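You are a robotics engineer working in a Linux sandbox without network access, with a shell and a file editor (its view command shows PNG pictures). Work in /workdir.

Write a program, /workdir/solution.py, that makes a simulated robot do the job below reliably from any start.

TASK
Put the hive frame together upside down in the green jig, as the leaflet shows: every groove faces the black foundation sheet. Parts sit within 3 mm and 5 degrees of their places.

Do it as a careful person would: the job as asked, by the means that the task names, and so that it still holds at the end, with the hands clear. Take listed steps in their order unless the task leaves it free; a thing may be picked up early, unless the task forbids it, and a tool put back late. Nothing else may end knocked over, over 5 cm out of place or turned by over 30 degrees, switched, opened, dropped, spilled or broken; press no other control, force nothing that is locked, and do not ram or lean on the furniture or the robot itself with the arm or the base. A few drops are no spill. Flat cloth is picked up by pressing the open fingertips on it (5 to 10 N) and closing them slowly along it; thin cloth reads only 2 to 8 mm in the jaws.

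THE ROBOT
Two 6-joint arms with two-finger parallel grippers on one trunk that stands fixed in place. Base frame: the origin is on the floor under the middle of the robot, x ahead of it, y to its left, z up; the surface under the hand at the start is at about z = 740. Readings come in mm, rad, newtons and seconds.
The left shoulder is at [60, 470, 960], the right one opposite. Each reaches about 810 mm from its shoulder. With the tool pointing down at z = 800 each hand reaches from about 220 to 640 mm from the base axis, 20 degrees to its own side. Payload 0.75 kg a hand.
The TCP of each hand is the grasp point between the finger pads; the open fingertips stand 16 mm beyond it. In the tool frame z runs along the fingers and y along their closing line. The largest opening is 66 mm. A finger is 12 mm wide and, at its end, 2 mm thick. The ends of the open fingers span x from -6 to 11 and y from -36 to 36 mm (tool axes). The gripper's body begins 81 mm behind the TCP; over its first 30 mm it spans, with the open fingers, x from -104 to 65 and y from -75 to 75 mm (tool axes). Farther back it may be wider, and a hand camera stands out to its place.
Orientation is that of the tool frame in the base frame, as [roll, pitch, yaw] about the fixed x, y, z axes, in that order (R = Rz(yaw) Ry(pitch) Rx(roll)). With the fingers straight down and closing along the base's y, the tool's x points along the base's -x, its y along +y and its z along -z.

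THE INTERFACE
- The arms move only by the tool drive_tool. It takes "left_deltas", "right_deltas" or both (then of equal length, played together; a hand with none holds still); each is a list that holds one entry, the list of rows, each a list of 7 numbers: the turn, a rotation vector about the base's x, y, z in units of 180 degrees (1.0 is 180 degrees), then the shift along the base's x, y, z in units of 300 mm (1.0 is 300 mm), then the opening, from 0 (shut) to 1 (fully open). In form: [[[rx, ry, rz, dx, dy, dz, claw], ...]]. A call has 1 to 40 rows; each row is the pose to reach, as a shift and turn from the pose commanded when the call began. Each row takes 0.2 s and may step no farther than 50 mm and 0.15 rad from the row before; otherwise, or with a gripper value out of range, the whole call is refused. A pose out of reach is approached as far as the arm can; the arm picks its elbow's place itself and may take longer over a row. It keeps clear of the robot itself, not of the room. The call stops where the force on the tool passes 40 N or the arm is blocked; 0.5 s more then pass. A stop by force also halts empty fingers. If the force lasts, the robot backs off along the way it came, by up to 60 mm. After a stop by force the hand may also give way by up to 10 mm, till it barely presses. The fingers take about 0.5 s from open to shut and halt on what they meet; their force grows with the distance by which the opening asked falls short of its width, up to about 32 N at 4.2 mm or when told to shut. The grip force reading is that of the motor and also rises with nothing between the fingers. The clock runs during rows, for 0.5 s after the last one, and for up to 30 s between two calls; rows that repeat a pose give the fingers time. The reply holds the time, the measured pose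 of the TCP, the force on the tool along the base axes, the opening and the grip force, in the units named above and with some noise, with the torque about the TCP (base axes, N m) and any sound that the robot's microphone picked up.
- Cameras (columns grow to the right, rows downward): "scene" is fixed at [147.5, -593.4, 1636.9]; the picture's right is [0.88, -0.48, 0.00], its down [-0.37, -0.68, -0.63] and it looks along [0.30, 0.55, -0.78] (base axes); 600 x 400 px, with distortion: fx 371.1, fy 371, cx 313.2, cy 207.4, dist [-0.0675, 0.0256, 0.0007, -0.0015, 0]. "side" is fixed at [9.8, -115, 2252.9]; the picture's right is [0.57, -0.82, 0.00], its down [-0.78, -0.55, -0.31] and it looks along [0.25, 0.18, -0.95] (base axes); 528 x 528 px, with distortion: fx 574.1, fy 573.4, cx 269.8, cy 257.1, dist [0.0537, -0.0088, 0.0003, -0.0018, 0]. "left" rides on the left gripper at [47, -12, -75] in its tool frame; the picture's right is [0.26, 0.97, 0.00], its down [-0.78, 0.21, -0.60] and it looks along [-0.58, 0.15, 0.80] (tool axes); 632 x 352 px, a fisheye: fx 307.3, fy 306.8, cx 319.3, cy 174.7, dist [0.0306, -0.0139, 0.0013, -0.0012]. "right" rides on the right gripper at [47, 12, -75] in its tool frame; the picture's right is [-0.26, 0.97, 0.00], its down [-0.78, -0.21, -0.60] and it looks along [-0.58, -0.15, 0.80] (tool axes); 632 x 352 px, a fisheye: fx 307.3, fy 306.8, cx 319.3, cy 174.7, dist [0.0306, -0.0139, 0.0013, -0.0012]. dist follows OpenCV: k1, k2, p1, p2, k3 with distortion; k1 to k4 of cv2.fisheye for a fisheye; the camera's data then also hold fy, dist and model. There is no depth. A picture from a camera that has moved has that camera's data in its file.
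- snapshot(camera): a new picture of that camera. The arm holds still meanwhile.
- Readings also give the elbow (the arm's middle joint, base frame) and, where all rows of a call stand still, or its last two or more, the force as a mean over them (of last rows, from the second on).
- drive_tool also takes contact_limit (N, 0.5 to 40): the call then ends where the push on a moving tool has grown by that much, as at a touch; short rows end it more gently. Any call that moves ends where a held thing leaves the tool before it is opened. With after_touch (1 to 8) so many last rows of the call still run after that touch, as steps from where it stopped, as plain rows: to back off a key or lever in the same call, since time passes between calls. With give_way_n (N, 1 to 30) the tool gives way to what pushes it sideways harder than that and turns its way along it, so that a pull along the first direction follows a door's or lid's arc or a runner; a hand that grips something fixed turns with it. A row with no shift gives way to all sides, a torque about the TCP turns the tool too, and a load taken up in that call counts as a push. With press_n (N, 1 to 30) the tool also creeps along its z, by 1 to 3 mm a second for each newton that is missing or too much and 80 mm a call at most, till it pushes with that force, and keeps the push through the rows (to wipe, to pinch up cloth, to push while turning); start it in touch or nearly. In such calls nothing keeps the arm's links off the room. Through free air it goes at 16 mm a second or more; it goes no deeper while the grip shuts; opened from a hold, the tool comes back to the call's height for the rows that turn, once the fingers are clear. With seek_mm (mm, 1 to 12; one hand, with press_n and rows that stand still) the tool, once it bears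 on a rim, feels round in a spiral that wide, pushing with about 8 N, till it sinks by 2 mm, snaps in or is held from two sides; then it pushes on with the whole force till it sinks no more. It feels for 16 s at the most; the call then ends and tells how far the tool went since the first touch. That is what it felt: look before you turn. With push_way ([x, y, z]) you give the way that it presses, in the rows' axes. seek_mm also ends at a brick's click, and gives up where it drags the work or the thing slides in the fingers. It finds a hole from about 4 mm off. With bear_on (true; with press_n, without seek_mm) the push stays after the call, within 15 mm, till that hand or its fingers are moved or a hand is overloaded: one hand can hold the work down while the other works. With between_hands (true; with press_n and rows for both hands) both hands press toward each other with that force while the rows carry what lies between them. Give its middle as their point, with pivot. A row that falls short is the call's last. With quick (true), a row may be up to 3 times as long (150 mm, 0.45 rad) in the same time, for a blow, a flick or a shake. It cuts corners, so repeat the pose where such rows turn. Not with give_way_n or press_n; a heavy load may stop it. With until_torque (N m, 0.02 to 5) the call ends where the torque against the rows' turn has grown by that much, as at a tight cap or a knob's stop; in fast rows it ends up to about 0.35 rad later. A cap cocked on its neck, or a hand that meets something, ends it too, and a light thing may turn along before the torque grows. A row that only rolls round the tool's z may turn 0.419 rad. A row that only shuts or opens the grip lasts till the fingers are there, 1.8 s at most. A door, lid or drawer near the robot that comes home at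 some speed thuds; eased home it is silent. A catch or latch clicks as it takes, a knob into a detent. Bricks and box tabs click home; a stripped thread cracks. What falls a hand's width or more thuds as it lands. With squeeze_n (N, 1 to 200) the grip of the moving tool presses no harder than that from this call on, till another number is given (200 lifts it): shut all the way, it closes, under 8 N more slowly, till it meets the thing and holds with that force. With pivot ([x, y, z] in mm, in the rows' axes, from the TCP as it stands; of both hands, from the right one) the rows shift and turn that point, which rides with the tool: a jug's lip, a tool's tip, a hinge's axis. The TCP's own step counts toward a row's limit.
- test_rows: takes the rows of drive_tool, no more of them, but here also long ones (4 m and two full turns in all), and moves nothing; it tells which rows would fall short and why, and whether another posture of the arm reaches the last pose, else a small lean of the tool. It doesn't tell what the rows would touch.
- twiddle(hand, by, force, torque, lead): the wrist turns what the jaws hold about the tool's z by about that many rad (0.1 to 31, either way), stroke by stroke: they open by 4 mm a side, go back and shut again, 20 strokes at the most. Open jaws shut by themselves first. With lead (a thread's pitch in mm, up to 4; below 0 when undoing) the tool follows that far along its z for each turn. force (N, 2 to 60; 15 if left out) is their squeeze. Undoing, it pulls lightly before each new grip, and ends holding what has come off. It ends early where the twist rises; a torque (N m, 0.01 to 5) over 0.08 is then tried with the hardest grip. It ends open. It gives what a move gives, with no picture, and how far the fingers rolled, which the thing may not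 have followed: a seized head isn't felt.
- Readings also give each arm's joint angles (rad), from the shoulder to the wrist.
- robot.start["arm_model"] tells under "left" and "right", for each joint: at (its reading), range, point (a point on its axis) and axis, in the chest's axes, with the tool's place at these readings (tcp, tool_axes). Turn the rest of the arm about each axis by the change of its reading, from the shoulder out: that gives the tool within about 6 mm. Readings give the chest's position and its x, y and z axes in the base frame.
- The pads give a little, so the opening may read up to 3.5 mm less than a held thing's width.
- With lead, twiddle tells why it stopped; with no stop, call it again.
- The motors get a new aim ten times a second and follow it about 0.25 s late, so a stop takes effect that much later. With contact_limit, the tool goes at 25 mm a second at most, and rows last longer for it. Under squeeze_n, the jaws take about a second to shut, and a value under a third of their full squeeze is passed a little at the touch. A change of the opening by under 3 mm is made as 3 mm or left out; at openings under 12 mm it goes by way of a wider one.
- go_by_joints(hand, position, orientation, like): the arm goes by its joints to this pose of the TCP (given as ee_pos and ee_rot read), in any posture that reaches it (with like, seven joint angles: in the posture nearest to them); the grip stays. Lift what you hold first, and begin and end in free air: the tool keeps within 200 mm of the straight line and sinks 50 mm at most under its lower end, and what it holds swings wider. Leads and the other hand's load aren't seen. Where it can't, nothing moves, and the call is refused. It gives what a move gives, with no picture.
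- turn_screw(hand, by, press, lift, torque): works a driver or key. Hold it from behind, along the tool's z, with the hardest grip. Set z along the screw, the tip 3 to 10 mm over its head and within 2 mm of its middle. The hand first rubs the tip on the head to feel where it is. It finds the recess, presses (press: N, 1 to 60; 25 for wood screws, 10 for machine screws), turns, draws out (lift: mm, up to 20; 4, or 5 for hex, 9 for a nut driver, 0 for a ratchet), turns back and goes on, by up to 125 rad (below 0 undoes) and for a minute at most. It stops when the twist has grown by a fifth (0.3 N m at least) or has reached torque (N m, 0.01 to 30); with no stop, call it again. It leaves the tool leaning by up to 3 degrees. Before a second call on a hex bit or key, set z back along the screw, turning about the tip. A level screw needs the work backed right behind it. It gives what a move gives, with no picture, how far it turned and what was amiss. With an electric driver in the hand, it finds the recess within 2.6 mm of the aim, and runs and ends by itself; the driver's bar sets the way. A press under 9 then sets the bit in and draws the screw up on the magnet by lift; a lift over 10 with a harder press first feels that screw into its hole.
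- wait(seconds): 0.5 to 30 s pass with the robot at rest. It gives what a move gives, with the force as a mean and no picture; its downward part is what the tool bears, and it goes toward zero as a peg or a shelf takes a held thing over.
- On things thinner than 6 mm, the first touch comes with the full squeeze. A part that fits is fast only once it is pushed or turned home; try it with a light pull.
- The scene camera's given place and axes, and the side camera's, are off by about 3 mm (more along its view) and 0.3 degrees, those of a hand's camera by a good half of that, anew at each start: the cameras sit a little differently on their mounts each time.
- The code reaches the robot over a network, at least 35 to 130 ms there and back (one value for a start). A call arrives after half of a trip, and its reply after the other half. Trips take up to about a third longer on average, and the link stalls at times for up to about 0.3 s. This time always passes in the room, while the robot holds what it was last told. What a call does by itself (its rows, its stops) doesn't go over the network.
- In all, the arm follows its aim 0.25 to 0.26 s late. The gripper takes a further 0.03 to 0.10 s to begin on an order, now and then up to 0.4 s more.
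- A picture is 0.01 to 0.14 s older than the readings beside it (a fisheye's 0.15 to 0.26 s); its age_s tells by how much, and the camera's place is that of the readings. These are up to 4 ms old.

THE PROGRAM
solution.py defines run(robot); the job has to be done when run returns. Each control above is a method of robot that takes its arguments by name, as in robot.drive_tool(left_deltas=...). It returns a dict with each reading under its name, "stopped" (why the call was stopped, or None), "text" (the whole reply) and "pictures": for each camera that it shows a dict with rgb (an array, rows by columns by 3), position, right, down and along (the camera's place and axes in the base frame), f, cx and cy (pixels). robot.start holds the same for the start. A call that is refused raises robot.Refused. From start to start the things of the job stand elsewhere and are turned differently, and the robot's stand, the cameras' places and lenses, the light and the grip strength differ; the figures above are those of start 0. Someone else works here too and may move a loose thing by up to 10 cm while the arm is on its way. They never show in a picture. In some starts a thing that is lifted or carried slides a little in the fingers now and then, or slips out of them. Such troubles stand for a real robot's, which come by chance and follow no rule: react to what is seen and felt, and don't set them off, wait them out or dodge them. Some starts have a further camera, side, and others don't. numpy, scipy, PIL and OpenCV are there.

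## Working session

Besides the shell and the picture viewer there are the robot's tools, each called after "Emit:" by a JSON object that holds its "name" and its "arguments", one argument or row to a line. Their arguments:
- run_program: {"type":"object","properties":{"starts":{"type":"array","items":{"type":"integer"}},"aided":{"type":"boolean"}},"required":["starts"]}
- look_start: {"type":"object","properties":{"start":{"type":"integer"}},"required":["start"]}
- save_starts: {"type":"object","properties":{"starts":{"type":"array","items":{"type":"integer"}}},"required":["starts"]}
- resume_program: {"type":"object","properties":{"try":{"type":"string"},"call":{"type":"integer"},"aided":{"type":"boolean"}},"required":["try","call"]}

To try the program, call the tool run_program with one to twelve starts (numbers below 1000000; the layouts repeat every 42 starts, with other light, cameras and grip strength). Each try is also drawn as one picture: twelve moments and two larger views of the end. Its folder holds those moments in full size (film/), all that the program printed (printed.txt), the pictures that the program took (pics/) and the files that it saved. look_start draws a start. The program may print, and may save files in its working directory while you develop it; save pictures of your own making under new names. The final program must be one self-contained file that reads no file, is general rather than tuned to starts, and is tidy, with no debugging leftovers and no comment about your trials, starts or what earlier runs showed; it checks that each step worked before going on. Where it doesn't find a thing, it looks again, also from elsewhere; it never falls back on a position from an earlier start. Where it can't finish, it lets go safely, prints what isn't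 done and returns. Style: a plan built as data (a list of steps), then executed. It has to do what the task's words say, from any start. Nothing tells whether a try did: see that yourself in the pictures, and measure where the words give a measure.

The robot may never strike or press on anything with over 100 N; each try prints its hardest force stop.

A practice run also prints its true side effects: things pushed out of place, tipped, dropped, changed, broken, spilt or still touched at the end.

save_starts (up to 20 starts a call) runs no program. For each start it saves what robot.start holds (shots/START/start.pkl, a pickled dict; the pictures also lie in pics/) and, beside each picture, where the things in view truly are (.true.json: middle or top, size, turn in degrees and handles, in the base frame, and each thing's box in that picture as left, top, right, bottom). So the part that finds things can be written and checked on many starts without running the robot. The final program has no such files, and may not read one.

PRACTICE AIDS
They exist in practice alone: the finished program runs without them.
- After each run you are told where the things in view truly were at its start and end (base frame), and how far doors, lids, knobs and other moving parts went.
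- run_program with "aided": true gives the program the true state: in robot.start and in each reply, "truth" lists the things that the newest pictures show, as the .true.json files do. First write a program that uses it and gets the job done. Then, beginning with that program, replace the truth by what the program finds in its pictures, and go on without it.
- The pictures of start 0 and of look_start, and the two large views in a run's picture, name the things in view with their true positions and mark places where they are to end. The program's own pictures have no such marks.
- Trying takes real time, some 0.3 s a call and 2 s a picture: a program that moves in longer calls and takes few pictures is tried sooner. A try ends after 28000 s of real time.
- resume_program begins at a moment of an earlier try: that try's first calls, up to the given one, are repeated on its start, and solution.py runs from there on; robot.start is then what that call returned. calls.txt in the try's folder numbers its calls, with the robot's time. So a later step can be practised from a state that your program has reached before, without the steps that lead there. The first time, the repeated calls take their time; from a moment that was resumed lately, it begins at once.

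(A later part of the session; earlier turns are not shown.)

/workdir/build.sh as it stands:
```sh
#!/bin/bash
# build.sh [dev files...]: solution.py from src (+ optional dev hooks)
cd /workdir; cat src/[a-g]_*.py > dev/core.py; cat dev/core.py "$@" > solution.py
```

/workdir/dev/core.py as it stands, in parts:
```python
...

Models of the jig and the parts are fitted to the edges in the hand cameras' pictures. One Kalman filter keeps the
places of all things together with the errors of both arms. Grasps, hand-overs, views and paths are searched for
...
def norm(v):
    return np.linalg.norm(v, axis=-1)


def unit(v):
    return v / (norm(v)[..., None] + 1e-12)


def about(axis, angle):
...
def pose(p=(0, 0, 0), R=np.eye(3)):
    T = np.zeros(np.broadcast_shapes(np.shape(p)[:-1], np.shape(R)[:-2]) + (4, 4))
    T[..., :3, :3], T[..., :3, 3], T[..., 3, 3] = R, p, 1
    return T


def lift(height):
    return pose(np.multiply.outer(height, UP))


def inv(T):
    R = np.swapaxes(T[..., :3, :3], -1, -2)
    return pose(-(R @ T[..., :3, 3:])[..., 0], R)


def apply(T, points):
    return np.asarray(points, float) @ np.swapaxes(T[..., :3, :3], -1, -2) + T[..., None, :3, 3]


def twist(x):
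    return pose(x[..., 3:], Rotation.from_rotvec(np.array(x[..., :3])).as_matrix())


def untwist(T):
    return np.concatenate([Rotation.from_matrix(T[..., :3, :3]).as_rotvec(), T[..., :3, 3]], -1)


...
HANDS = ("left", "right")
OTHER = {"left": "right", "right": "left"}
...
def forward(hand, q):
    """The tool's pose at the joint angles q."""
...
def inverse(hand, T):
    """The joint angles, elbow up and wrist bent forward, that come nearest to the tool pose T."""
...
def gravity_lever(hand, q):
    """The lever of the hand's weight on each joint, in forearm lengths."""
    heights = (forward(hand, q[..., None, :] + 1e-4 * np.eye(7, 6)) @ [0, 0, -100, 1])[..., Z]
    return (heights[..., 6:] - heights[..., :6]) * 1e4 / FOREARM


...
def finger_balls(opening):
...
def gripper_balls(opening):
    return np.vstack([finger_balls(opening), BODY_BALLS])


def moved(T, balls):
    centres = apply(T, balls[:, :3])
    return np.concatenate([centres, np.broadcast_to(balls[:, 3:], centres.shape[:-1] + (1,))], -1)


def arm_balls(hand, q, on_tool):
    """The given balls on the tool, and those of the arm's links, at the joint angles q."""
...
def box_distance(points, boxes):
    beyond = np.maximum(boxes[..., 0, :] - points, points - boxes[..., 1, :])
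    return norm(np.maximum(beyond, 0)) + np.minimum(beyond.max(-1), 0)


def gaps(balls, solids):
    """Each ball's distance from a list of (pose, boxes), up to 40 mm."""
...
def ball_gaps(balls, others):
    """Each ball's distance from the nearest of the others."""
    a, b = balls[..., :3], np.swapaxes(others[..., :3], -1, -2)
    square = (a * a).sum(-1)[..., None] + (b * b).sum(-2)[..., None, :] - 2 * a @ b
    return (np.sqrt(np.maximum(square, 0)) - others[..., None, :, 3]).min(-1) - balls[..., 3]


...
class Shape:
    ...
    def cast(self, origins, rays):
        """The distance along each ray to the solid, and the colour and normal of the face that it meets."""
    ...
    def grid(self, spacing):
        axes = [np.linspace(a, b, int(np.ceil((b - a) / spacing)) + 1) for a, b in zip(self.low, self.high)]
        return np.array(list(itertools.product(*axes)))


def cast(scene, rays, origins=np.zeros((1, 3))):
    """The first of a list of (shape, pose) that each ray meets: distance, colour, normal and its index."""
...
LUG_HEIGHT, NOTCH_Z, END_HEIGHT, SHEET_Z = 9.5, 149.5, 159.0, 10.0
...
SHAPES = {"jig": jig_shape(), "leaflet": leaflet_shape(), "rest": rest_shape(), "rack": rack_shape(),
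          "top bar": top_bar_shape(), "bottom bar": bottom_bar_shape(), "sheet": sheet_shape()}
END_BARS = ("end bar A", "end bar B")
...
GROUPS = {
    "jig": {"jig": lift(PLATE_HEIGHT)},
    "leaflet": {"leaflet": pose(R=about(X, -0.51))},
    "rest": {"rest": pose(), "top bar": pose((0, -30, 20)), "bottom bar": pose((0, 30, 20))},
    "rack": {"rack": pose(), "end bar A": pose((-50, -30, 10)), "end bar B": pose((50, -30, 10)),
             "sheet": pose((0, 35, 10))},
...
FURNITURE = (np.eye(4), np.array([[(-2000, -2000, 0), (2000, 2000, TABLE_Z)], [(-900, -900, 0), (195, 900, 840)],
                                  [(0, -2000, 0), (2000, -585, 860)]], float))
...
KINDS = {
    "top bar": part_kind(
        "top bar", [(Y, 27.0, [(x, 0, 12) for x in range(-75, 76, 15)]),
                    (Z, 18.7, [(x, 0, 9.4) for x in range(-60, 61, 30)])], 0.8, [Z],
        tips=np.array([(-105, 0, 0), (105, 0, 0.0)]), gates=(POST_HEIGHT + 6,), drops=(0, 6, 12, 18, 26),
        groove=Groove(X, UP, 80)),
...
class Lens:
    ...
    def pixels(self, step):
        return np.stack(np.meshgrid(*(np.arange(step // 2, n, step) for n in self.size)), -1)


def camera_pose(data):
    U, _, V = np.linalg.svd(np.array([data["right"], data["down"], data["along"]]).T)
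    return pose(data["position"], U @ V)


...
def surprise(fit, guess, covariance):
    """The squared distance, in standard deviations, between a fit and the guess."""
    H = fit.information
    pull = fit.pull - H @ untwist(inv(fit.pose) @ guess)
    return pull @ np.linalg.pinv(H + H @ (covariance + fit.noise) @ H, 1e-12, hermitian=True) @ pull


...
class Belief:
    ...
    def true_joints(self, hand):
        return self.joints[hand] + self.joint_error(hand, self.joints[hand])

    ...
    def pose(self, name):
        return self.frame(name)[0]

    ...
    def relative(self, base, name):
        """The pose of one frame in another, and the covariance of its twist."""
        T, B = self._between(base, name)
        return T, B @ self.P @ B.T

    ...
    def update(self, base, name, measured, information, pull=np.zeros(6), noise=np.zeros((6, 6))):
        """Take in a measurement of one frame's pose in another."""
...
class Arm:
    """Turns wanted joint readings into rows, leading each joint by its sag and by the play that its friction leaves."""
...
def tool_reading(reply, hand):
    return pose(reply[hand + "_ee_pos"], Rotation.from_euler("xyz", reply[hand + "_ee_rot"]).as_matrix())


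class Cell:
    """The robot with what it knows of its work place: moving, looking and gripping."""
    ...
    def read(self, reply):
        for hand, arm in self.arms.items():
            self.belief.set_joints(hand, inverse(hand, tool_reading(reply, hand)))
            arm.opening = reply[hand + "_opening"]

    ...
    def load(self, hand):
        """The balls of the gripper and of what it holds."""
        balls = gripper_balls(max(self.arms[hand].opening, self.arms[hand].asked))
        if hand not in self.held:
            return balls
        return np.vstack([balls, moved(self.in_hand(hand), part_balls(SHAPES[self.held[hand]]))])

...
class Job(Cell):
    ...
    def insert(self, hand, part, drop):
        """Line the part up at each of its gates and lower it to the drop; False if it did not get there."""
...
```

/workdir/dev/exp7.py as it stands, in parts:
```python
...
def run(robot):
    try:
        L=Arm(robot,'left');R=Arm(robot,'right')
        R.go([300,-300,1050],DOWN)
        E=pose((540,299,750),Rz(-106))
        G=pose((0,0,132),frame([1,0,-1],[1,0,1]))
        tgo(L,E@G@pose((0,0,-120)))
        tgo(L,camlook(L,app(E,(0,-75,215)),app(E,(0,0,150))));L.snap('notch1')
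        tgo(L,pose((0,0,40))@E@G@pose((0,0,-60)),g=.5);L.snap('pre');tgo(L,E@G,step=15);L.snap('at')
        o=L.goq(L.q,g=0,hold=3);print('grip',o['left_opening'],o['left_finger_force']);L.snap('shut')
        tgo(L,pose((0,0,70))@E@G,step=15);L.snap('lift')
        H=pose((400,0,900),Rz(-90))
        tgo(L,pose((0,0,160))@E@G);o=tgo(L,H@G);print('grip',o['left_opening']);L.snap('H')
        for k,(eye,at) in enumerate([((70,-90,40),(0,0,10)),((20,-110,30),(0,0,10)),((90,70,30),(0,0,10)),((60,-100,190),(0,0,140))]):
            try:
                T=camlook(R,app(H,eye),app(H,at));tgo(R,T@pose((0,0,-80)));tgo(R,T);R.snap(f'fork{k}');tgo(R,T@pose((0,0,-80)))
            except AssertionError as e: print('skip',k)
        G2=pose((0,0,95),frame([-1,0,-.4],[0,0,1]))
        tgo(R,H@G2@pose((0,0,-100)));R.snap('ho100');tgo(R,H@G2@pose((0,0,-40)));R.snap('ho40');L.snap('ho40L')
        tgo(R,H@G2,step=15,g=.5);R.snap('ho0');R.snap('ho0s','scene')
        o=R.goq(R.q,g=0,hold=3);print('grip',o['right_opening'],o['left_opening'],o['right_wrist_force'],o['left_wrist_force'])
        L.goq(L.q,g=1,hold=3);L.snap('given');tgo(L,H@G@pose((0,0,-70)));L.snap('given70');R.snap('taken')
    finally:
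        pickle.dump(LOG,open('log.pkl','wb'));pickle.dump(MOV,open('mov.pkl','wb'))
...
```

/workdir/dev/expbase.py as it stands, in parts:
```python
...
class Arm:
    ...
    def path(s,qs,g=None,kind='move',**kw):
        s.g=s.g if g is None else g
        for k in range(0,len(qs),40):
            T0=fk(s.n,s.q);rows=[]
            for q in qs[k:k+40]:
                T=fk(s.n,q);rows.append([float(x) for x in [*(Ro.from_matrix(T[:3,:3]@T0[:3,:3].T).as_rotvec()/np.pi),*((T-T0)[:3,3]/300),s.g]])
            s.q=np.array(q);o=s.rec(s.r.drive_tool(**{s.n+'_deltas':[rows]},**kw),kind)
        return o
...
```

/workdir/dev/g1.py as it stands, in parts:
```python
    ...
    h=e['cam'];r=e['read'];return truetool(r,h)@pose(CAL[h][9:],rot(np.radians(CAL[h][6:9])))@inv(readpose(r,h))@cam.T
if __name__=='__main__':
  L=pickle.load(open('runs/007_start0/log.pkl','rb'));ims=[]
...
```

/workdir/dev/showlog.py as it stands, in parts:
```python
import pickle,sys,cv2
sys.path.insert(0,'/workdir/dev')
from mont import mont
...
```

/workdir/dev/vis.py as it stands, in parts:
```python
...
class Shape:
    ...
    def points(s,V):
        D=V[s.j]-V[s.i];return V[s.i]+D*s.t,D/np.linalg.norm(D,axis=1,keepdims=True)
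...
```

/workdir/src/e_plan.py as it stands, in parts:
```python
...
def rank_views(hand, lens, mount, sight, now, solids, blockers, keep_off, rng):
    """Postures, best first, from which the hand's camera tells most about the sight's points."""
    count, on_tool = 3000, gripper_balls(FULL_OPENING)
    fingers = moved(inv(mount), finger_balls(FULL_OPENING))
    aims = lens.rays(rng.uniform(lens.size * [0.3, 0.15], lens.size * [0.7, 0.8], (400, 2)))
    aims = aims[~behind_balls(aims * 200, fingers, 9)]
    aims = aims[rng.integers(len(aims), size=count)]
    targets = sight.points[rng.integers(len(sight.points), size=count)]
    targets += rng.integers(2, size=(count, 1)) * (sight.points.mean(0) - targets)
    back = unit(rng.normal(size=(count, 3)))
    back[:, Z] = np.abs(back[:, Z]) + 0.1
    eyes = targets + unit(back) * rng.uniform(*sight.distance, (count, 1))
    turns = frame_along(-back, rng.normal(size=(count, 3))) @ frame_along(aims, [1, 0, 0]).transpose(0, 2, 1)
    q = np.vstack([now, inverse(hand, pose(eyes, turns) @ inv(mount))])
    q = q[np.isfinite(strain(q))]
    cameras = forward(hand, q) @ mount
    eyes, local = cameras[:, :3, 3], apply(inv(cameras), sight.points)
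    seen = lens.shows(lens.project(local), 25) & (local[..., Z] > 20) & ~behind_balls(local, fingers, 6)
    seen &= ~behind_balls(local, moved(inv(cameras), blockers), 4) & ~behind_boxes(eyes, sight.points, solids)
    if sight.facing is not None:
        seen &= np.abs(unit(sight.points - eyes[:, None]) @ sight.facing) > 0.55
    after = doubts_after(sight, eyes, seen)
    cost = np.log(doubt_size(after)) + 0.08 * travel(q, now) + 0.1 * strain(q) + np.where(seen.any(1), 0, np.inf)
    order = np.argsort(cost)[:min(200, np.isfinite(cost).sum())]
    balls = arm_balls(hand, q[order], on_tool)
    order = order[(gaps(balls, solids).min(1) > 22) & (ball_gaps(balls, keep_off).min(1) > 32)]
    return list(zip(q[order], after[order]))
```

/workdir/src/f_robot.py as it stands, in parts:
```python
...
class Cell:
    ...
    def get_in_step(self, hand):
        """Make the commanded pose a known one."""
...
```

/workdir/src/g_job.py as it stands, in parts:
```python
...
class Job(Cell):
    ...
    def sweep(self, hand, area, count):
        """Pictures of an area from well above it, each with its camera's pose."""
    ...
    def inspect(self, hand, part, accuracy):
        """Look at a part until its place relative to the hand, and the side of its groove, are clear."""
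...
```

```bash
cd /workdir && cat > dev/fake.py <<'EOF'
"""Offline stand-in robot (kinematics + simple rendering), for bug hunting only."""
import sys, pickle, json, time, os
sys.path.insert(0,'/workdir/dev')
import numpy as np, cv2
import core as C
from core import *
class Refused(Exception): pass
def layout(n):
    th={}
    for cam in ('scene','side','left','right'):
        f=f'/workdir/shots/{n}/pics/000_{cam}.true.json'
        if os.path.exists(f):
            for t in json.load(open(f))['things']: th[t['name']]=t
    jx,jy,_=pickle.load(open('/workdir/dev/jigs.pkl','rb'))[n]
    P={}
    def grp(g,x,y,yaw):
        for name,l in GROUPS[g].items(): P[name]=pose((x,y,740),about(Z,np.radians(yaw)))@l
    grp('jig',540 if jx<565 else 590,jy,90)
    t=th['bar rest'];grp('rest',*t['centre'][:2],t['yaw'])
    t=th['frame parts rack'];grp('rack',*t['centre'][:2],t['yaw'])
    t=th['hive frame leaflet'];c=np.array(t['centre'][:2])+(about(Z,np.radians(t['yaw']))@[0,-96,0])[:2];grp('leaflet',*c,t['yaw'])
    return P
COL=np.array([(50,130,50),(135,80,45),(215,195,150),(38,36,38)],float)
class Fake:
    Refused=Refused
    def __init__(s,n,seed=0,render=True):
        s.rng=np.random.default_rng(seed+n);s.P=layout(n);s.t=0;s.npic=0;s.ncall=0
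        st=pickle.load(open(f'/workdir/shots/{n}/start.pkl','rb'));s.data=st['pictures']
        s.q={h:inverse(h,tool_reading(st,h)) for h in HANDS};s.cmd={h:forward(h,s.q[h]) for h in HANDS}
        s.off={h:s.rng.normal(size=6)*[.015,.012,.015,.025,.025,.025] for h in HANDS}
        s.open={h:66. for h in HANDS};s.hold={};s.rays={}
        s.mount={h:inv(tool_reading(st,h))@camera_pose(s.data[h]) for h in HANDS}
        s.camerr={c:twist(s.rng.normal(size=6)*([.003]*3+[1.2]*3 if c in HANDS else [.004]*3+[3]*3)) for c in s.data}
        s.start=s.reply();s.start['pictures']={c:s.pic(c) for c in s.data};s.worst={}
    def tool(s,h): return forward(h,s.q[h]+s.off[h])
    def reply(s,text='',stopped=None):
        o=dict(t=s.t,text=text,stopped=stopped,pictures={})
        for h in HANDS:
            T=forward(h,s.q[h]);o[h+'_ee_pos']=np.round(T[:3,3],1).tolist();o[h+'_ee_rot']=np.round(Rotation.from_matrix(T[:3,:3]).as_euler('xyz'),3).tolist()
            o[h+'_opening']=s.open[h];o[h+'_wrist_force']=[0,0,0];o[h+'_finger_force']=0;o[h+'_moment']=[0,0,0]
        return o
    def pic(s,c):
        d=dict(s.data[c]);L=Lens(d)
        if c in HANDS:
            R=forward(c,s.q[c])@s.mount[c];T=s.tool(c)@s.mount[c]@s.camerr[c]
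            d.update(position=np.round(R[:3,3],1).tolist(),right=np.round(R[:3,0],3).tolist(),down=np.round(R[:3,1],3).tolist(),along=np.round(R[:3,2],3).tolist())
        else: T=camera_pose(d)@s.camerr[c]
        if c not in s.rays: s.rays[c]=L.rays(L.pixels(1).reshape(-1,2).astype(float))
        rays=s.rays[c];dep,col,nor,idx=cast([(SHAPES[n],inv(T)@p) for n,p in s.P.items()],rays)
        im=np.tile([105.,100,100],(len(rays),1));hit=col>=0
        sh=0.75+0.25*(nor@T[:3,:3].T@unit(np.array([-.5,.3,.8])));im[hit]=(COL[col]*sh[:,None])[hit]
        for k,(n,p) in enumerate(s.P.items()):
            if n in KINDS and KINDS[n].groove:
                m=idx==k;loc=apply(inv(p)@T,rays[m]*dep[m,None]);g=KINDS[n].groove;ac=np.cross(np.eye(3)[g.along],g.facing)
                im[np.flatnonzero(m)[(np.abs(loc@ac)<2.9)&((loc-SHAPES[n].middle)@g.facing>-1)]]*=.75
        balls=moved(inv(T),np.vstack([moved(s.tool(h),finger_balls(s.open[h])) if h==c else arm_balls(h,s.q[h]+s.off[h],gripper_balls(s.open[h])) for h in HANDS]))
        rf=rays.astype(np.float32)
        for b in balls:
            if b[2]<-b[3]: continue
            al=rf@b[:3].astype(np.float32);m=(al>0)&(al*al>b[:3]@b[:3]-b[3]**2)&(al-b[3]<dep);im[m]=30
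        im=cv2.GaussianBlur(im.reshape(*L.size[::-1],3),(0,0),.7)+s.rng.normal(size=(*L.size[::-1],3))*2
        d['rgb']=np.clip(im,0,255).astype(np.uint8);return d
    def snapshot(s,camera):
        s.npic+=1;s.t+=.2;return dict(pictures={camera:s.pic(camera)},text='',stopped=None)
    def step(s,h,T):
        c=inverse(h,T);c=c+Arm.SAG*gravity_lever(h,c)*1.1+s.rng.normal(size=6)*[.0004,.0004,.0004,.001,.001,.001]
        s.q[h]=np.clip(s.q[h],c-Arm.PLAY*1.1,c+Arm.PLAY*1.1)
        if h in s.hold and len(s.hold)==1: n,L=s.hold[h];s.P[n]=s.tool(h)@L
        heldn=[v[0] for v in s.hold.values()]
        b=arm_balls(h,s.q[h]+s.off[h],gripper_balls(s.open[h]))
        for n,sol in [('furn',FURNITURE)]+[(n,(p,SHAPES[n].boxes)) for n,p in s.P.items()]:
            if n in heldn and s.open[h]<45 and h in s.hold or n==getattr(s,'justlet',None): continue
            g=gaps(b,[sol]).min()
            if g<0 and g<s.worst.get((h,n),0)-1: s.worst[h,n]=g;print(f'   !! {h} arm in {n} {g:.1f}')
        o=OTHER[h];g=ball_gaps(b,arm_balls(o,s.q[o]+s.off[o],gripper_balls(s.open[o]))).min()
        if g<2: print(f'   !! arms touch {g:.1f}')
        if h in s.hold:
            n=s.hold[h][0];pts=apply(s.P[n],SHAPES[n].points[::3])
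            for m,p in s.P.items():
                if m==n: continue
                loc=apply(inv(p),pts);loc=loc[box_distance(loc,np.array([SHAPES[m].low,SHAPES[m].high]))<0]
                if len(loc):
                    g=min((loc@pl[:,:3].T+pl[:,3]).max(1).min() for pl in SHAPES[m].planes)
                    if g<-.8 and g<s.worst.get((n,m),0)-.5: s.worst[n,m]=g;print(f'   !! {n} in {m} {g:.1f}')
    def jaws(s,h,w):
        if w<s.open[h] and h not in s.hold and w<1:
            s.open[h]=0
            for n in KINDS:
                L=inv(s.tool(h))@s.P[n];p=apply(L,SHAPES[n].grid(3));m=(np.abs(p[:,0]-2)<7)&(p[:,2]<16)&(p[:,2]>-20)&(np.abs(p[:,1])<33)
                if m.any():
                    k=np.abs(L[1,:3]).argmax();nr=L[:3,k]*np.sign(L[1,k]);c=p[m].mean(0)
                    print(f'   grip {h} {n}: off {c[1]:.1f} mm, tilt {np.degrees(np.arccos(nr[1])):.1f}')
                    L=pose(c*[1,0,1])@twist(np.r_[np.cross(nr,[0,1,0]),0,0,0])@pose(-c)@L
                    s.hold[h]=(n,L);s.open[h]=(28.4 if n in END_BARS and k==0 else (SHAPES[n].high-SHAPES[n].low)[k])-.6;break
        elif h in s.hold:
            if w>s.open[h]:
                n,_=s.hold.pop(h);s.open[h]=w
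                if not s.hold:
                    L=inv(s.P['jig'])@s.P[n];mid=apply(L,[SHAPES[n].middle])[0]
                    z={'top bar':0,'sheet':SHEET_Z,'bottom bar':NOTCH_Z}.get(n,0)+SHAPES[n].middle[2]
                    print(f'   let go {n} at',mid.round(1),'drop',round(mid[2]-z,1),'tilt',np.degrees(np.arccos(min(1,abs(L[2,2])))).round(1))
                    s.P[n]=lift(z-mid[2])@s.P[n]
        else: s.open[h]=w
    def drive_tool(s,left_deltas=None,right_deltas=None,**kw):
        s.ncall+=1
        for h,d in (('left',left_deltas),('right',right_deltas)):
            if d is None: continue
            rows=np.array(d[0]);assert 1<=len(rows)<=40;T0=s.cmd[h];prev=T0
            Ts=[pose(T0[:3,3]+r[3:6]*300,Rotation.from_rotvec(r[:3]*np.pi).as_matrix()@T0[:3,:3]) for r in rows]
            for T,r in zip(Ts,rows):
                x=untwist(inv(prev)@T);prev=T
                if norm(x[:3])>.15 or norm(x[3:])>50 or not 0<=r[6]<=1: raise Refused(f'step {x}')
            for T,r in zip(Ts,rows):
                s.jaws(h,r[6]*66);s.step(h,T);s.cmd[h]=T;s.t+=.2
        s.t+=.6;return s.reply()
    def go_by_joints(s,hand,position,orientation,like=None):
        s.cmd[hand]=pose(position,Rotation.from_euler('xyz',orientation).as_matrix());s.step(hand,s.cmd[hand]);s.t+=1;return s.reply()
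    def wait(s,seconds): s.t+=seconds;return s.reply()
if __name__=='__main__':
    exec(open('/workdir/dev/hooks.py').read(),C.__dict__)
    for n in map(int,sys.argv[1:]):
        print('=== start',n);r=Fake(n);t=time.time();C.FAKE=r;C.SAVE=False
        C.run(r);print(f'start {n}: sim {r.t:.0f}s pics {r.npic} calls {r.ncall} cpu {time.time()-t:.0f}s')
EOF
cat > dev/hooks.py <<'EOF'


# ===== development hooks =====
import pickle as _pk, time as _tm, copy as _cp, traceback as _tb
SAVE, FAKE = True, None
_LOG, _MOV, _D = [], [], [0]
_NOW = {"t": 0.0, "calls": 0}
np.set_printoptions(precision=2, suppress=True, linewidth=200)
def _say(*a): print(f"[{_NOW['t']:6.1f} c{_NOW['calls']}]" + "  " * _D[0], *a)
def _brief(v):
    if isinstance(v, Grasps): return f"G(p={v.tool[..., :3, 3].round(0)} z={v.tool[..., :3, 2].round(1)} x={v.tool[..., :3, 0].round(1)} w={v.width} c={v.cost:.2f})"
    if isinstance(v, np.ndarray) and v.shape == (4, 4): return f"T{v[:3, 3].round(1)}"
    if isinstance(v, tuple): return "(" + ", ".join(_brief(x) for x in v) + ")"
    if isinstance(v, (list, dict, Picture)) and len(str(v)) > 80: return type(v).__name__
    return str(v)
def _trace(cls, name):
    if not hasattr(cls, name): return
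    f = getattr(cls, name)
    def g(self, *a, **k):
        _say(name, *[_brief(x) for x in a]); _D[0] += 1; t = _tm.process_time()
        try: r = f(self, *a, **k)
        finally: _D[0] -= 1
        if r is not None or name.startswith("choose"): _say(f"  {name} ->", _brief(r), f"({_tm.process_time() - t:.1f}s cpu)")
        return r
    setattr(cls, name, g)
for _n in TRACED if "TRACED" in globals() else "find_group inspect locate choose_grasp choose_hand_over close_in let_go hand_over watch line_up lower insert put park is_seated grip rediscover press set_down recover nudge".split(): _trace(Job, _n)
_snap = Cell.snap
def _snap2(self, camera):
    real = self.robot.snapshot
    p = _snap(self, camera)
    return p
_develop = Cell.develop
def _develop2(self, camera, data):
    p = _develop(self, camera, data); p.id = len(_LOG)
    _LOG.append(dict(cam=camera, data=dict(data), t=_NOW["t"], call=_NOW["calls"], balls=p.balls, grey=p.grey, fits=[], known=list(self.known), held=dict(self.held),
                     before={n: self.belief.relative((camera, "camera"), n) for n in self.known}, eye=self.belief.pose((camera, "camera")), joints=dict(self.belief.joints)))
    return p
Cell.develop = _develop2
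_fit_shape = fit_shape
_FITS = []
def fit_shape(picture, shape, guess, covariance, others, rng):
    f = _fit_shape(picture, shape, guess, covariance, others, rng)
    _FITS.append(None if f is None else (f, surprise(f, guess, covariance)))
    return f
_measure = Cell.measure
def _measure2(self, camera, picture, name, *a, **k):
    _FITS.clear(); before = self.belief.relative((camera, "camera"), name)[0]
    r = _measure(self, camera, picture, name, *a, **k)
    after = self.belief.relative((camera, "camera"), name)[0]
    _LOG[picture.id]["fits"].append((name, r, list(_FITS)))
    _LOG[picture.id]["after"] = {n: self.belief.relative((camera, "camera"), n)[0] for n in self.known}
    if any(_FITS):
        m = [SHAPES[name].middle]
        _say(f"  #{picture.id} {camera} {name}: {r}", " | ".join(f"n{f.seen:.0f} m{f.matched:.2f} f{f.filled:.2f} s{s:.0f}" for f, s in filter(None, _FITS)),
             "moved", (apply(after, m) - apply(before, m))[0].round(1), f"g{self.grooves.get(name, 0):.1f}" if name in self.grooves else "")
    return r
Cell.measure = _measure2
_settle = Cell.settle
def _settle2(self, hand, T, points=np.zeros((1, 3)), *a, **k):
    c = _NOW["calls"]; r = _settle(self, hand, T, points, *a, **k)
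    _say("settled", hand, _NOW["calls"] - c, "calls, off", (apply(self.belief.pose(hand), points) - apply(T, points)).round(1).tolist())
    return r
Cell.settle = _settle2
class _Spy:
    def __init__(self, robot): self._r = robot; self.start = robot.start; self.Refused = robot.Refused
    def __getattr__(self, name):
        f = getattr(self._r, name)
        def g(**k):
            o = f(**k); _NOW["calls"] += 1; _NOW["t"] = o.get("t", _NOW["t"])
            if name != "snapshot":
                _MOV.append(dict(name=name, args=k, call=_NOW["calls"], read={a: b for a, b in o.items() if a != "pictures"}))
                x = [l for l in o["text"].split("\n") if l and not any(l.startswith(p) for p in ("t:", "left_", "right_", "chest", "right joints", "left joints"))]
                if x or o["stopped"]: _say("** ", name, list(k), x, o["stopped"])
            elif o.get("truth"): _MOV.append(dict(name=name, call=_NOW["calls"], truth=o["truth"]))
            return o
        return g
_init = Cell.__init__
def _init2(self, robot):
    global JOB
    JOB = self; _init(self, robot)
Cell.__init__ = _init2
_run = run
def run(robot):
    _LOG.clear(); _MOV.clear(); _NOW.update(t=0.0, calls=0)
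    try: _run(_Spy(robot))
    except Exception: print(_tb.format_exc())
    finally:
        b = JOB.belief
        for n in JOB.known: print("END", n, apply(b.pose(n), [SHAPES[n].middle])[0].round(1), apply(b.relative("jig", n)[0], [SHAPES[n].middle])[0].round(1) if "jig" in JOB.known else "")
        for h in HANDS: print("END", h, np.degrees(b.x[b.slot[h, "offset"]]).round(2), np.degrees(b.x[b.slot[h, "sag"]]).round(2))
        if SAVE:
            for e in _LOG: e["fits"] = [(n, r, [None if f is None else (tuple(f[0]), f[1]) for f in fs]) for n, r, fs in e["fits"]]
            _pk.dump(_LOG, open("log.pkl", "wb")); _pk.dump(_MOV, open("mov.pkl", "wb"))
EOF
./build.sh dev/hooks.py; timeout 550 python3 dev/fake.py 0 2>&1 | head -150
```

```text
=== start 0
Traceback (most recent call last):
  File "/workdir/dev/fake.py", line 122, in <module>
    print('=== start',n);r=Fake(n);t=time.time();C.FAKE=r;C.SAVE=False
                           ~~~~^^^
  File "/workdir/dev/fake.py", line 27, in __init__
    s.rng=np.random.default_rng(seed+n);s.P=layout(n);s.t=0;s.npic=0;s.ncall=0
                                            ~~~~~~^^^
  File "/workdir/dev/fake.py", line 20, in layout
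    t=th['frame parts rack'];grp('rack',*t['centre'][:2],t['yaw'])
      ~~^^^^^^^^^^^^^^^^^^^^
KeyError: 'frame parts rack'
```

```bash
cd /workdir && ls shots/0/pics; python3 - <<'EOF'
import json,glob
for n in range(32):
    th={}
    for f in glob.glob(f'shots/{n}/pics/*.true.json'):
        for t in json.load(open(f))['things']: th.setdefault(t['name'],set()).add((*t['centre'][:2],t['yaw']))
    print(n,{k.split()[-1][:4]+k.split()[1][:1]:sorted(v) for k,v in th.items() if 'top' not in k and 'bottom' not in k})
EOF
```

```text
000_left.json
000_left.png
000_left.true.json
000_right.json
000_right.png
000_right.true.json
000_scene.json
000_scene.png
000_scene.true.json
000_side.json
000_side.png
000_side.true.json
0 {'bare': [(512.0, 203.0, -106.0), (540.0, 299.0, -106.0)], 'shees': [(588.0, 233.0, -106.0)], 'restr': [(484.0, -326.0, -102.0)]}
1 {'bare': [(521.0, 271.0, -60.0), (571.0, 184.0, -60.0)], 'shees': [(602.0, 260.0, -60.0)], 'restr': [(417.0, -301.0, -60.0)], 'leaff': [(718.0, -173.0, -93.0)]}
2 {'bare': [(397.0, 222.0, -115.0), (440.0, 312.0, -115.0)], 'shees': [(477.0, 239.0, -115.0)], 'rackp': [(445.0, 254.0, -115.0)], 'restr': [(527.0, -335.0, -118.0)]}
3 {'bare': [(452.0, 331.0, -80.0), (469.0, 232.0, -80.0)], 'shees': [(525.0, 293.0, -80.0)], 'rackp': [(490.0, 287.0, -80.0)], 'restr': [(561.0, -266.0, -125.0)], 'leaff': [(704.0, 95.0, -93.0)]}
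4 {'bare': [(411.0, 331.0, -109.0), (444.0, 425.0, -109.0)], 'shees': [(489.0, 357.0, -109.0)], 'rackp': [(456.0, 368.0, -109.0)], 'restr': [(599.0, -207.0, -70.0)]}
5 {'bare': [(429.0, 266.0, -60.0), (478.0, 179.0, -60.0)], 'shees': [(510.0, 255.0, -60.0)], 'restr': [(473.0, -287.0, -92.0)], 'rackp': [(480.0, 238.0, -60.0)]}
6 {'bare': [(394.0, 276.0, -63.0), (439.0, 187.0, -63.0)], 'shees': [(474.0, 261.0, -63.0)], 'rackp': [(443.0, 245.0, -63.0)], 'restr': [(431.0, -319.0, -67.0)]}
7 {'bare': [(490.0, 312.0, -99.0), (505.0, 410.0, -99.0)], 'shees': [(562.0, 351.0, -99.0)], 'restr': [(538.0, -264.0, -75.0)], 'rackp': [(527.0, 356.0, -99.0)]}
8 {'bare': [(444.0, 403.0, -81.0), (461.0, 305.0, -81.0)], 'shees': [(517.0, 364.0, -81.0)], 'rackp': [(482.0, 359.0, -81.0)], 'restr': [(425.0, -279.0, -95.0)]}
9 {'bare': [(415.0, 189.0, -117.0), (460.0, 278.0, -117.0)], 'shees': [(496.0, 205.0, -117.0)], 'rackp': [(465.0, 220.0, -117.0)], 'restr': [(499.0, -360.0, -100.0)], 'leaff': [(727.0, -58.0, -84.0)]}
10 {'bare': [(531.0, 225.0, -104.0), (555.0, 322.0, -104.0)], 'shees': [(606.0, 258.0, -104.0)], 'restr': [(472.0, -292.0, -85.0)]}
11 {'bare': [(558.0, 418.0, -83.0), (570.0, 319.0, -83.0)], 'shees': [(628.0, 376.0, -83.0)], 'restr': [(546.0, -219.0, -117.0)]}
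12 {'bare': [(547.0, 304.0, -111.0), (583.0, 397.0, -111.0)], 'shees': [(626.0, 327.0, -111.0)], 'restr': [(623.0, -262.0, -91.0)]}
13 {'bare': [(499.0, 246.0, -85.0), (507.0, 146.0, -85.0)], 'shees': [(567.0, 201.0, -85.0)], 'restr': [(547.0, -345.0, -58.0)]}
14 {'bare': [(458.0, 340.0, -61.0), (506.0, 252.0, -61.0)], 'shees': [(539.0, 328.0, -61.0)], 'restr': [(535.0, -261.0, -112.0)]}
15 {'bare': [(496.0, 354.0, -65.0), (538.0, 264.0, -65.0)], 'shees': [(576.0, 336.0, -65.0)]}
16 {'bare': [(444.0, 249.0, -127.0), (504.0, 330.0, -127.0)], 'shees': [(526.0, 251.0, -127.0)], 'restr': [(599.0, -298.0, -122.0)]}
17 {'bare': [(439.0, 338.0, -120.0), (488.0, 425.0, -120.0)], 'shees': [(520.0, 349.0, -120.0)], 'rackp': [(490.0, 366.0, -120.0)], 'restr': [(461.0, -295.0, -87.0)]}
18 {'bare': [(490.0, 312.0, -94.0), (497.0, 412.0, -94.0)], 'shees': [(558.0, 357.0, -94.0)], 'restr': [(503.0, -298.0, -74.0)], 'rackp': [(523.0, 360.0, -94.0)]}
19 {'bare': [(495.0, 322.0, -89.0), (497.0, 222.0, -89.0)], 'shees': [(561.0, 273.0, -89.0)], 'restr': [(513.0, -356.0, -59.0)]}
20 {'bare': [(507.0, 314.0, -88.0), (510.0, 214.0, -88.0)], 'shees': [(574.0, 266.0, -88.0)]}
21 {'bare': [(442.0, 352.0, -77.0), (464.0, 255.0, -77.0)], 'shees': [(517.0, 318.0, -77.0)], 'rackp': [(483.0, 310.0, -77.0)], 'leaff': [(717.0, 96.0, -91.0)], 'restr': [(612.0, -316.0, -107.0)]}
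22 {'bare': [(454.0, 259.0, -114.0), (494.0, 350.0, -114.0)], 'shees': [(533.0, 278.0, -114.0)], 'restr': [(438.0, -321.0, -74.0)]}
23 {'bare': [(426.0, 270.0, -101.0), (445.0, 368.0, -101.0)], 'shees': [(499.0, 307.0, -101.0)], 'rackp': [(465.0, 314.0, -101.0)], 'restr': [(599.0, -301.0, -82.0)]}
24 {'bare': [(414.0, 497.0, -73.0), (442.0, 401.0, -73.0)], 'shees': [(490.0, 467.0, -73.0)], 'restr': [(496.0, -172.0, -126.0)], 'rackp': [(457.0, 457.0, -73.0)]}
25 {'bare': [(484.0, 358.0, -69.0), (521.0, 265.0, -69.0)], 'shees': [(563.0, 335.0, -69.0)], 'rackp': [(531.0, 322.0, -69.0)], 'restr': [(440.0, -259.0, -74.0)], 'leaff': [(785.0, 130.0, -82.0)]}
26 {'bare': [(395.0, 322.0, -114.0), (436.0, 414.0, -114.0)], 'shees': [(475.0, 341.0, -114.0)], 'restr': [(476.0, -237.0, -82.0)], 'rackp': [(443.0, 356.0, -114.0)]}
27 {'bare': [(433.0, 363.0, -53.0), (493.0, 283.0, -53.0)], 'shees': [(515.0, 362.0, -53.0)], 'restr': [(445.0, -284.0, -84.0)], 'rackp': [(487.0, 341.0, -53.0)]}
28 {'bare': [(375.0, 143.0, -97.0), (387.0, 242.0, -97.0)], 'shees': [(445.0, 184.0, -97.0)], 'rackp': [(411.0, 189.0, -97.0)], 'restr': [(482.0, -315.0, -115.0)]}
29 {'bare': [(441.0, 262.0, -76.0), (466.0, 165.0, -76.0)], 'shees': [(517.0, 230.0, -76.0)]}
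30 {'bare': [(515.0, 405.0, -75.0), (540.0, 309.0, -75.0)], 'shees': [(591.0, 373.0, -75.0)], 'restr': [(442.0, -155.0, -113.0)], 'rackp': [(557.0, 365.0, -75.0)]}
31 {'bare': [(465.0, 278.0, -126.0), (523.0, 359.0, -126.0)], 'shees': [(547.0, 280.0, -126.0)], 'restr': [(518.0, -229.0, -70.0)]}
```

```bash
cd /workdir && python3 - <<'EOF'
import re
s=open('dev/fake.py').read()
s=s.replace("""    t=th['bar rest'];grp('rest',*t['centre'][:2],t['yaw'])
    t=th['frame parts rack'];grp('rack',*t['centre'][:2],t['yaw'])
    t=th['hive frame leaflet'];c=""","""    def via(g,t,dy): grp(g,*(np.array(t['centre'][:2])+(about(Z,np.radians(t['yaw']))@[0,-dy,0])[:2]),t['yaw'])
    if 'frame bottom bar' in th: via('rest',th['frame bottom bar'],30)
    else: grp('rest',520,-330,-90)
    via('rack',th['foundation sheet'],35)
    rng=np.random.default_rng(n)
    t=th.get('hive frame leaflet') or dict(centre=[P['jig'][0,3]+rng.uniform(165,250),jy+rng.uniform(-100,100)],yaw=rng.uniform(-95,-83));c=""")
open('dev/fake.py','w').write(s)
EOF
timeout 550 python3 dev/fake.py 0 2>&1 | head -150
```

```text
=== start 0
[   2.0 c4] find_group jig list
[   2.0 c4]   find_group -> True (0.6s cpu)
[   2.0 c4]   #0 scene jig: True n192 m0.92 f0.90 s1 moved [ 1.1 -3.1 -0.3] 
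[   2.0 c4]   #1 side jig: True n143 m0.95 f0.89 s0 moved [ 0.   0.6 -1.2] 
[   2.0 c6] find_group jig list
[   2.0 c6]   find_group -> True (0.5s cpu)
[   2.0 c6]   #2 scene jig: True n192 m0.92 f0.90 s1 moved [ 2.3 -5.8  3.7] 
[   2.0 c6]   #3 side jig: True n143 m0.94 f0.89 s0 moved [-0.  -0.1 -0.5] 
[   2.0 c8] find_group jig list
[   2.0 c8]   find_group -> True (0.6s cpu)
[   2.0 c8]   #4 scene jig: True n192 m0.92 f0.90 s0 moved [ 1.9 -4.7  3.2] 
[   2.0 c8]   #5 side jig: True n142 m0.95 f0.89 s0 moved [-0.  -0.  -0.3] 
[   2.0 c10] find_group jig list
[   2.0 c10]   find_group -> True (0.6s cpu)
[   2.0 c10]   #6 scene jig: True n192 m0.92 f0.90 s0 moved [ 1.7 -3.9  2.8] 
[   2.0 c10]   #7 side jig: True n142 m0.95 f0.90 s0 moved [-0.   0.  -0.2] 
Stopped: the jig was not found. Not done: find the jig; find the parts; lay in the top bar; stand the left end bar on it; stand the right end bar on it; slide in the sheet; set the bottom bar on top; take the hands away.
END jig [543.5 -22.  773.8] [ 0.   0.  21.8]
END left [0. 0. 0. 0. 0. 0.] [0. 0. 0. 0. 0. 0.]
END right [0. 0. 0. 0. 0. 0.] [0. 0. 0. 0. 0. 0.]
start 0: sim 4s pics 8 calls 0 cpu 7s
```

```bash
cd /workdir && cat > dev/t.py <<'EOF'
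import sys;sys.path.insert(0,'/workdir/dev')
from fake import *
r=Fake(0);j=Job(r)
import inspect
src=inspect.getsource(C.rank_views).replace("    return list(zip","    print(len(q),seen.any(1).sum(),np.sort(gaps(balls, solids).min(1))[::20],np.sort(ball_gaps(balls, keep_off).min(1))[::20],len(order),seen[order].sum(1))\n    return list(zip")
exec(src,C.__dict__)
for h in HANDS:
    j.get_in_step(h)
    print(j.belief.true_joints(h))
    print(j.sweep(h,AREAS['middle'],1))
EOF
python3 dev/t.py
```

```text
[-7.68324468e-01  4.72902905e-02  1.72973280e+00 -1.19551284e-03
  1.39259204e+00 -7.66308173e-01]
726 0 [] [] 0 []
[]
[9.27618736e-01 3.81493479e-01 1.22968433e+00 5.51736990e-04
 1.54789193e+00 9.21933864e-01]
700 0 [] [] 0 []
[]
```

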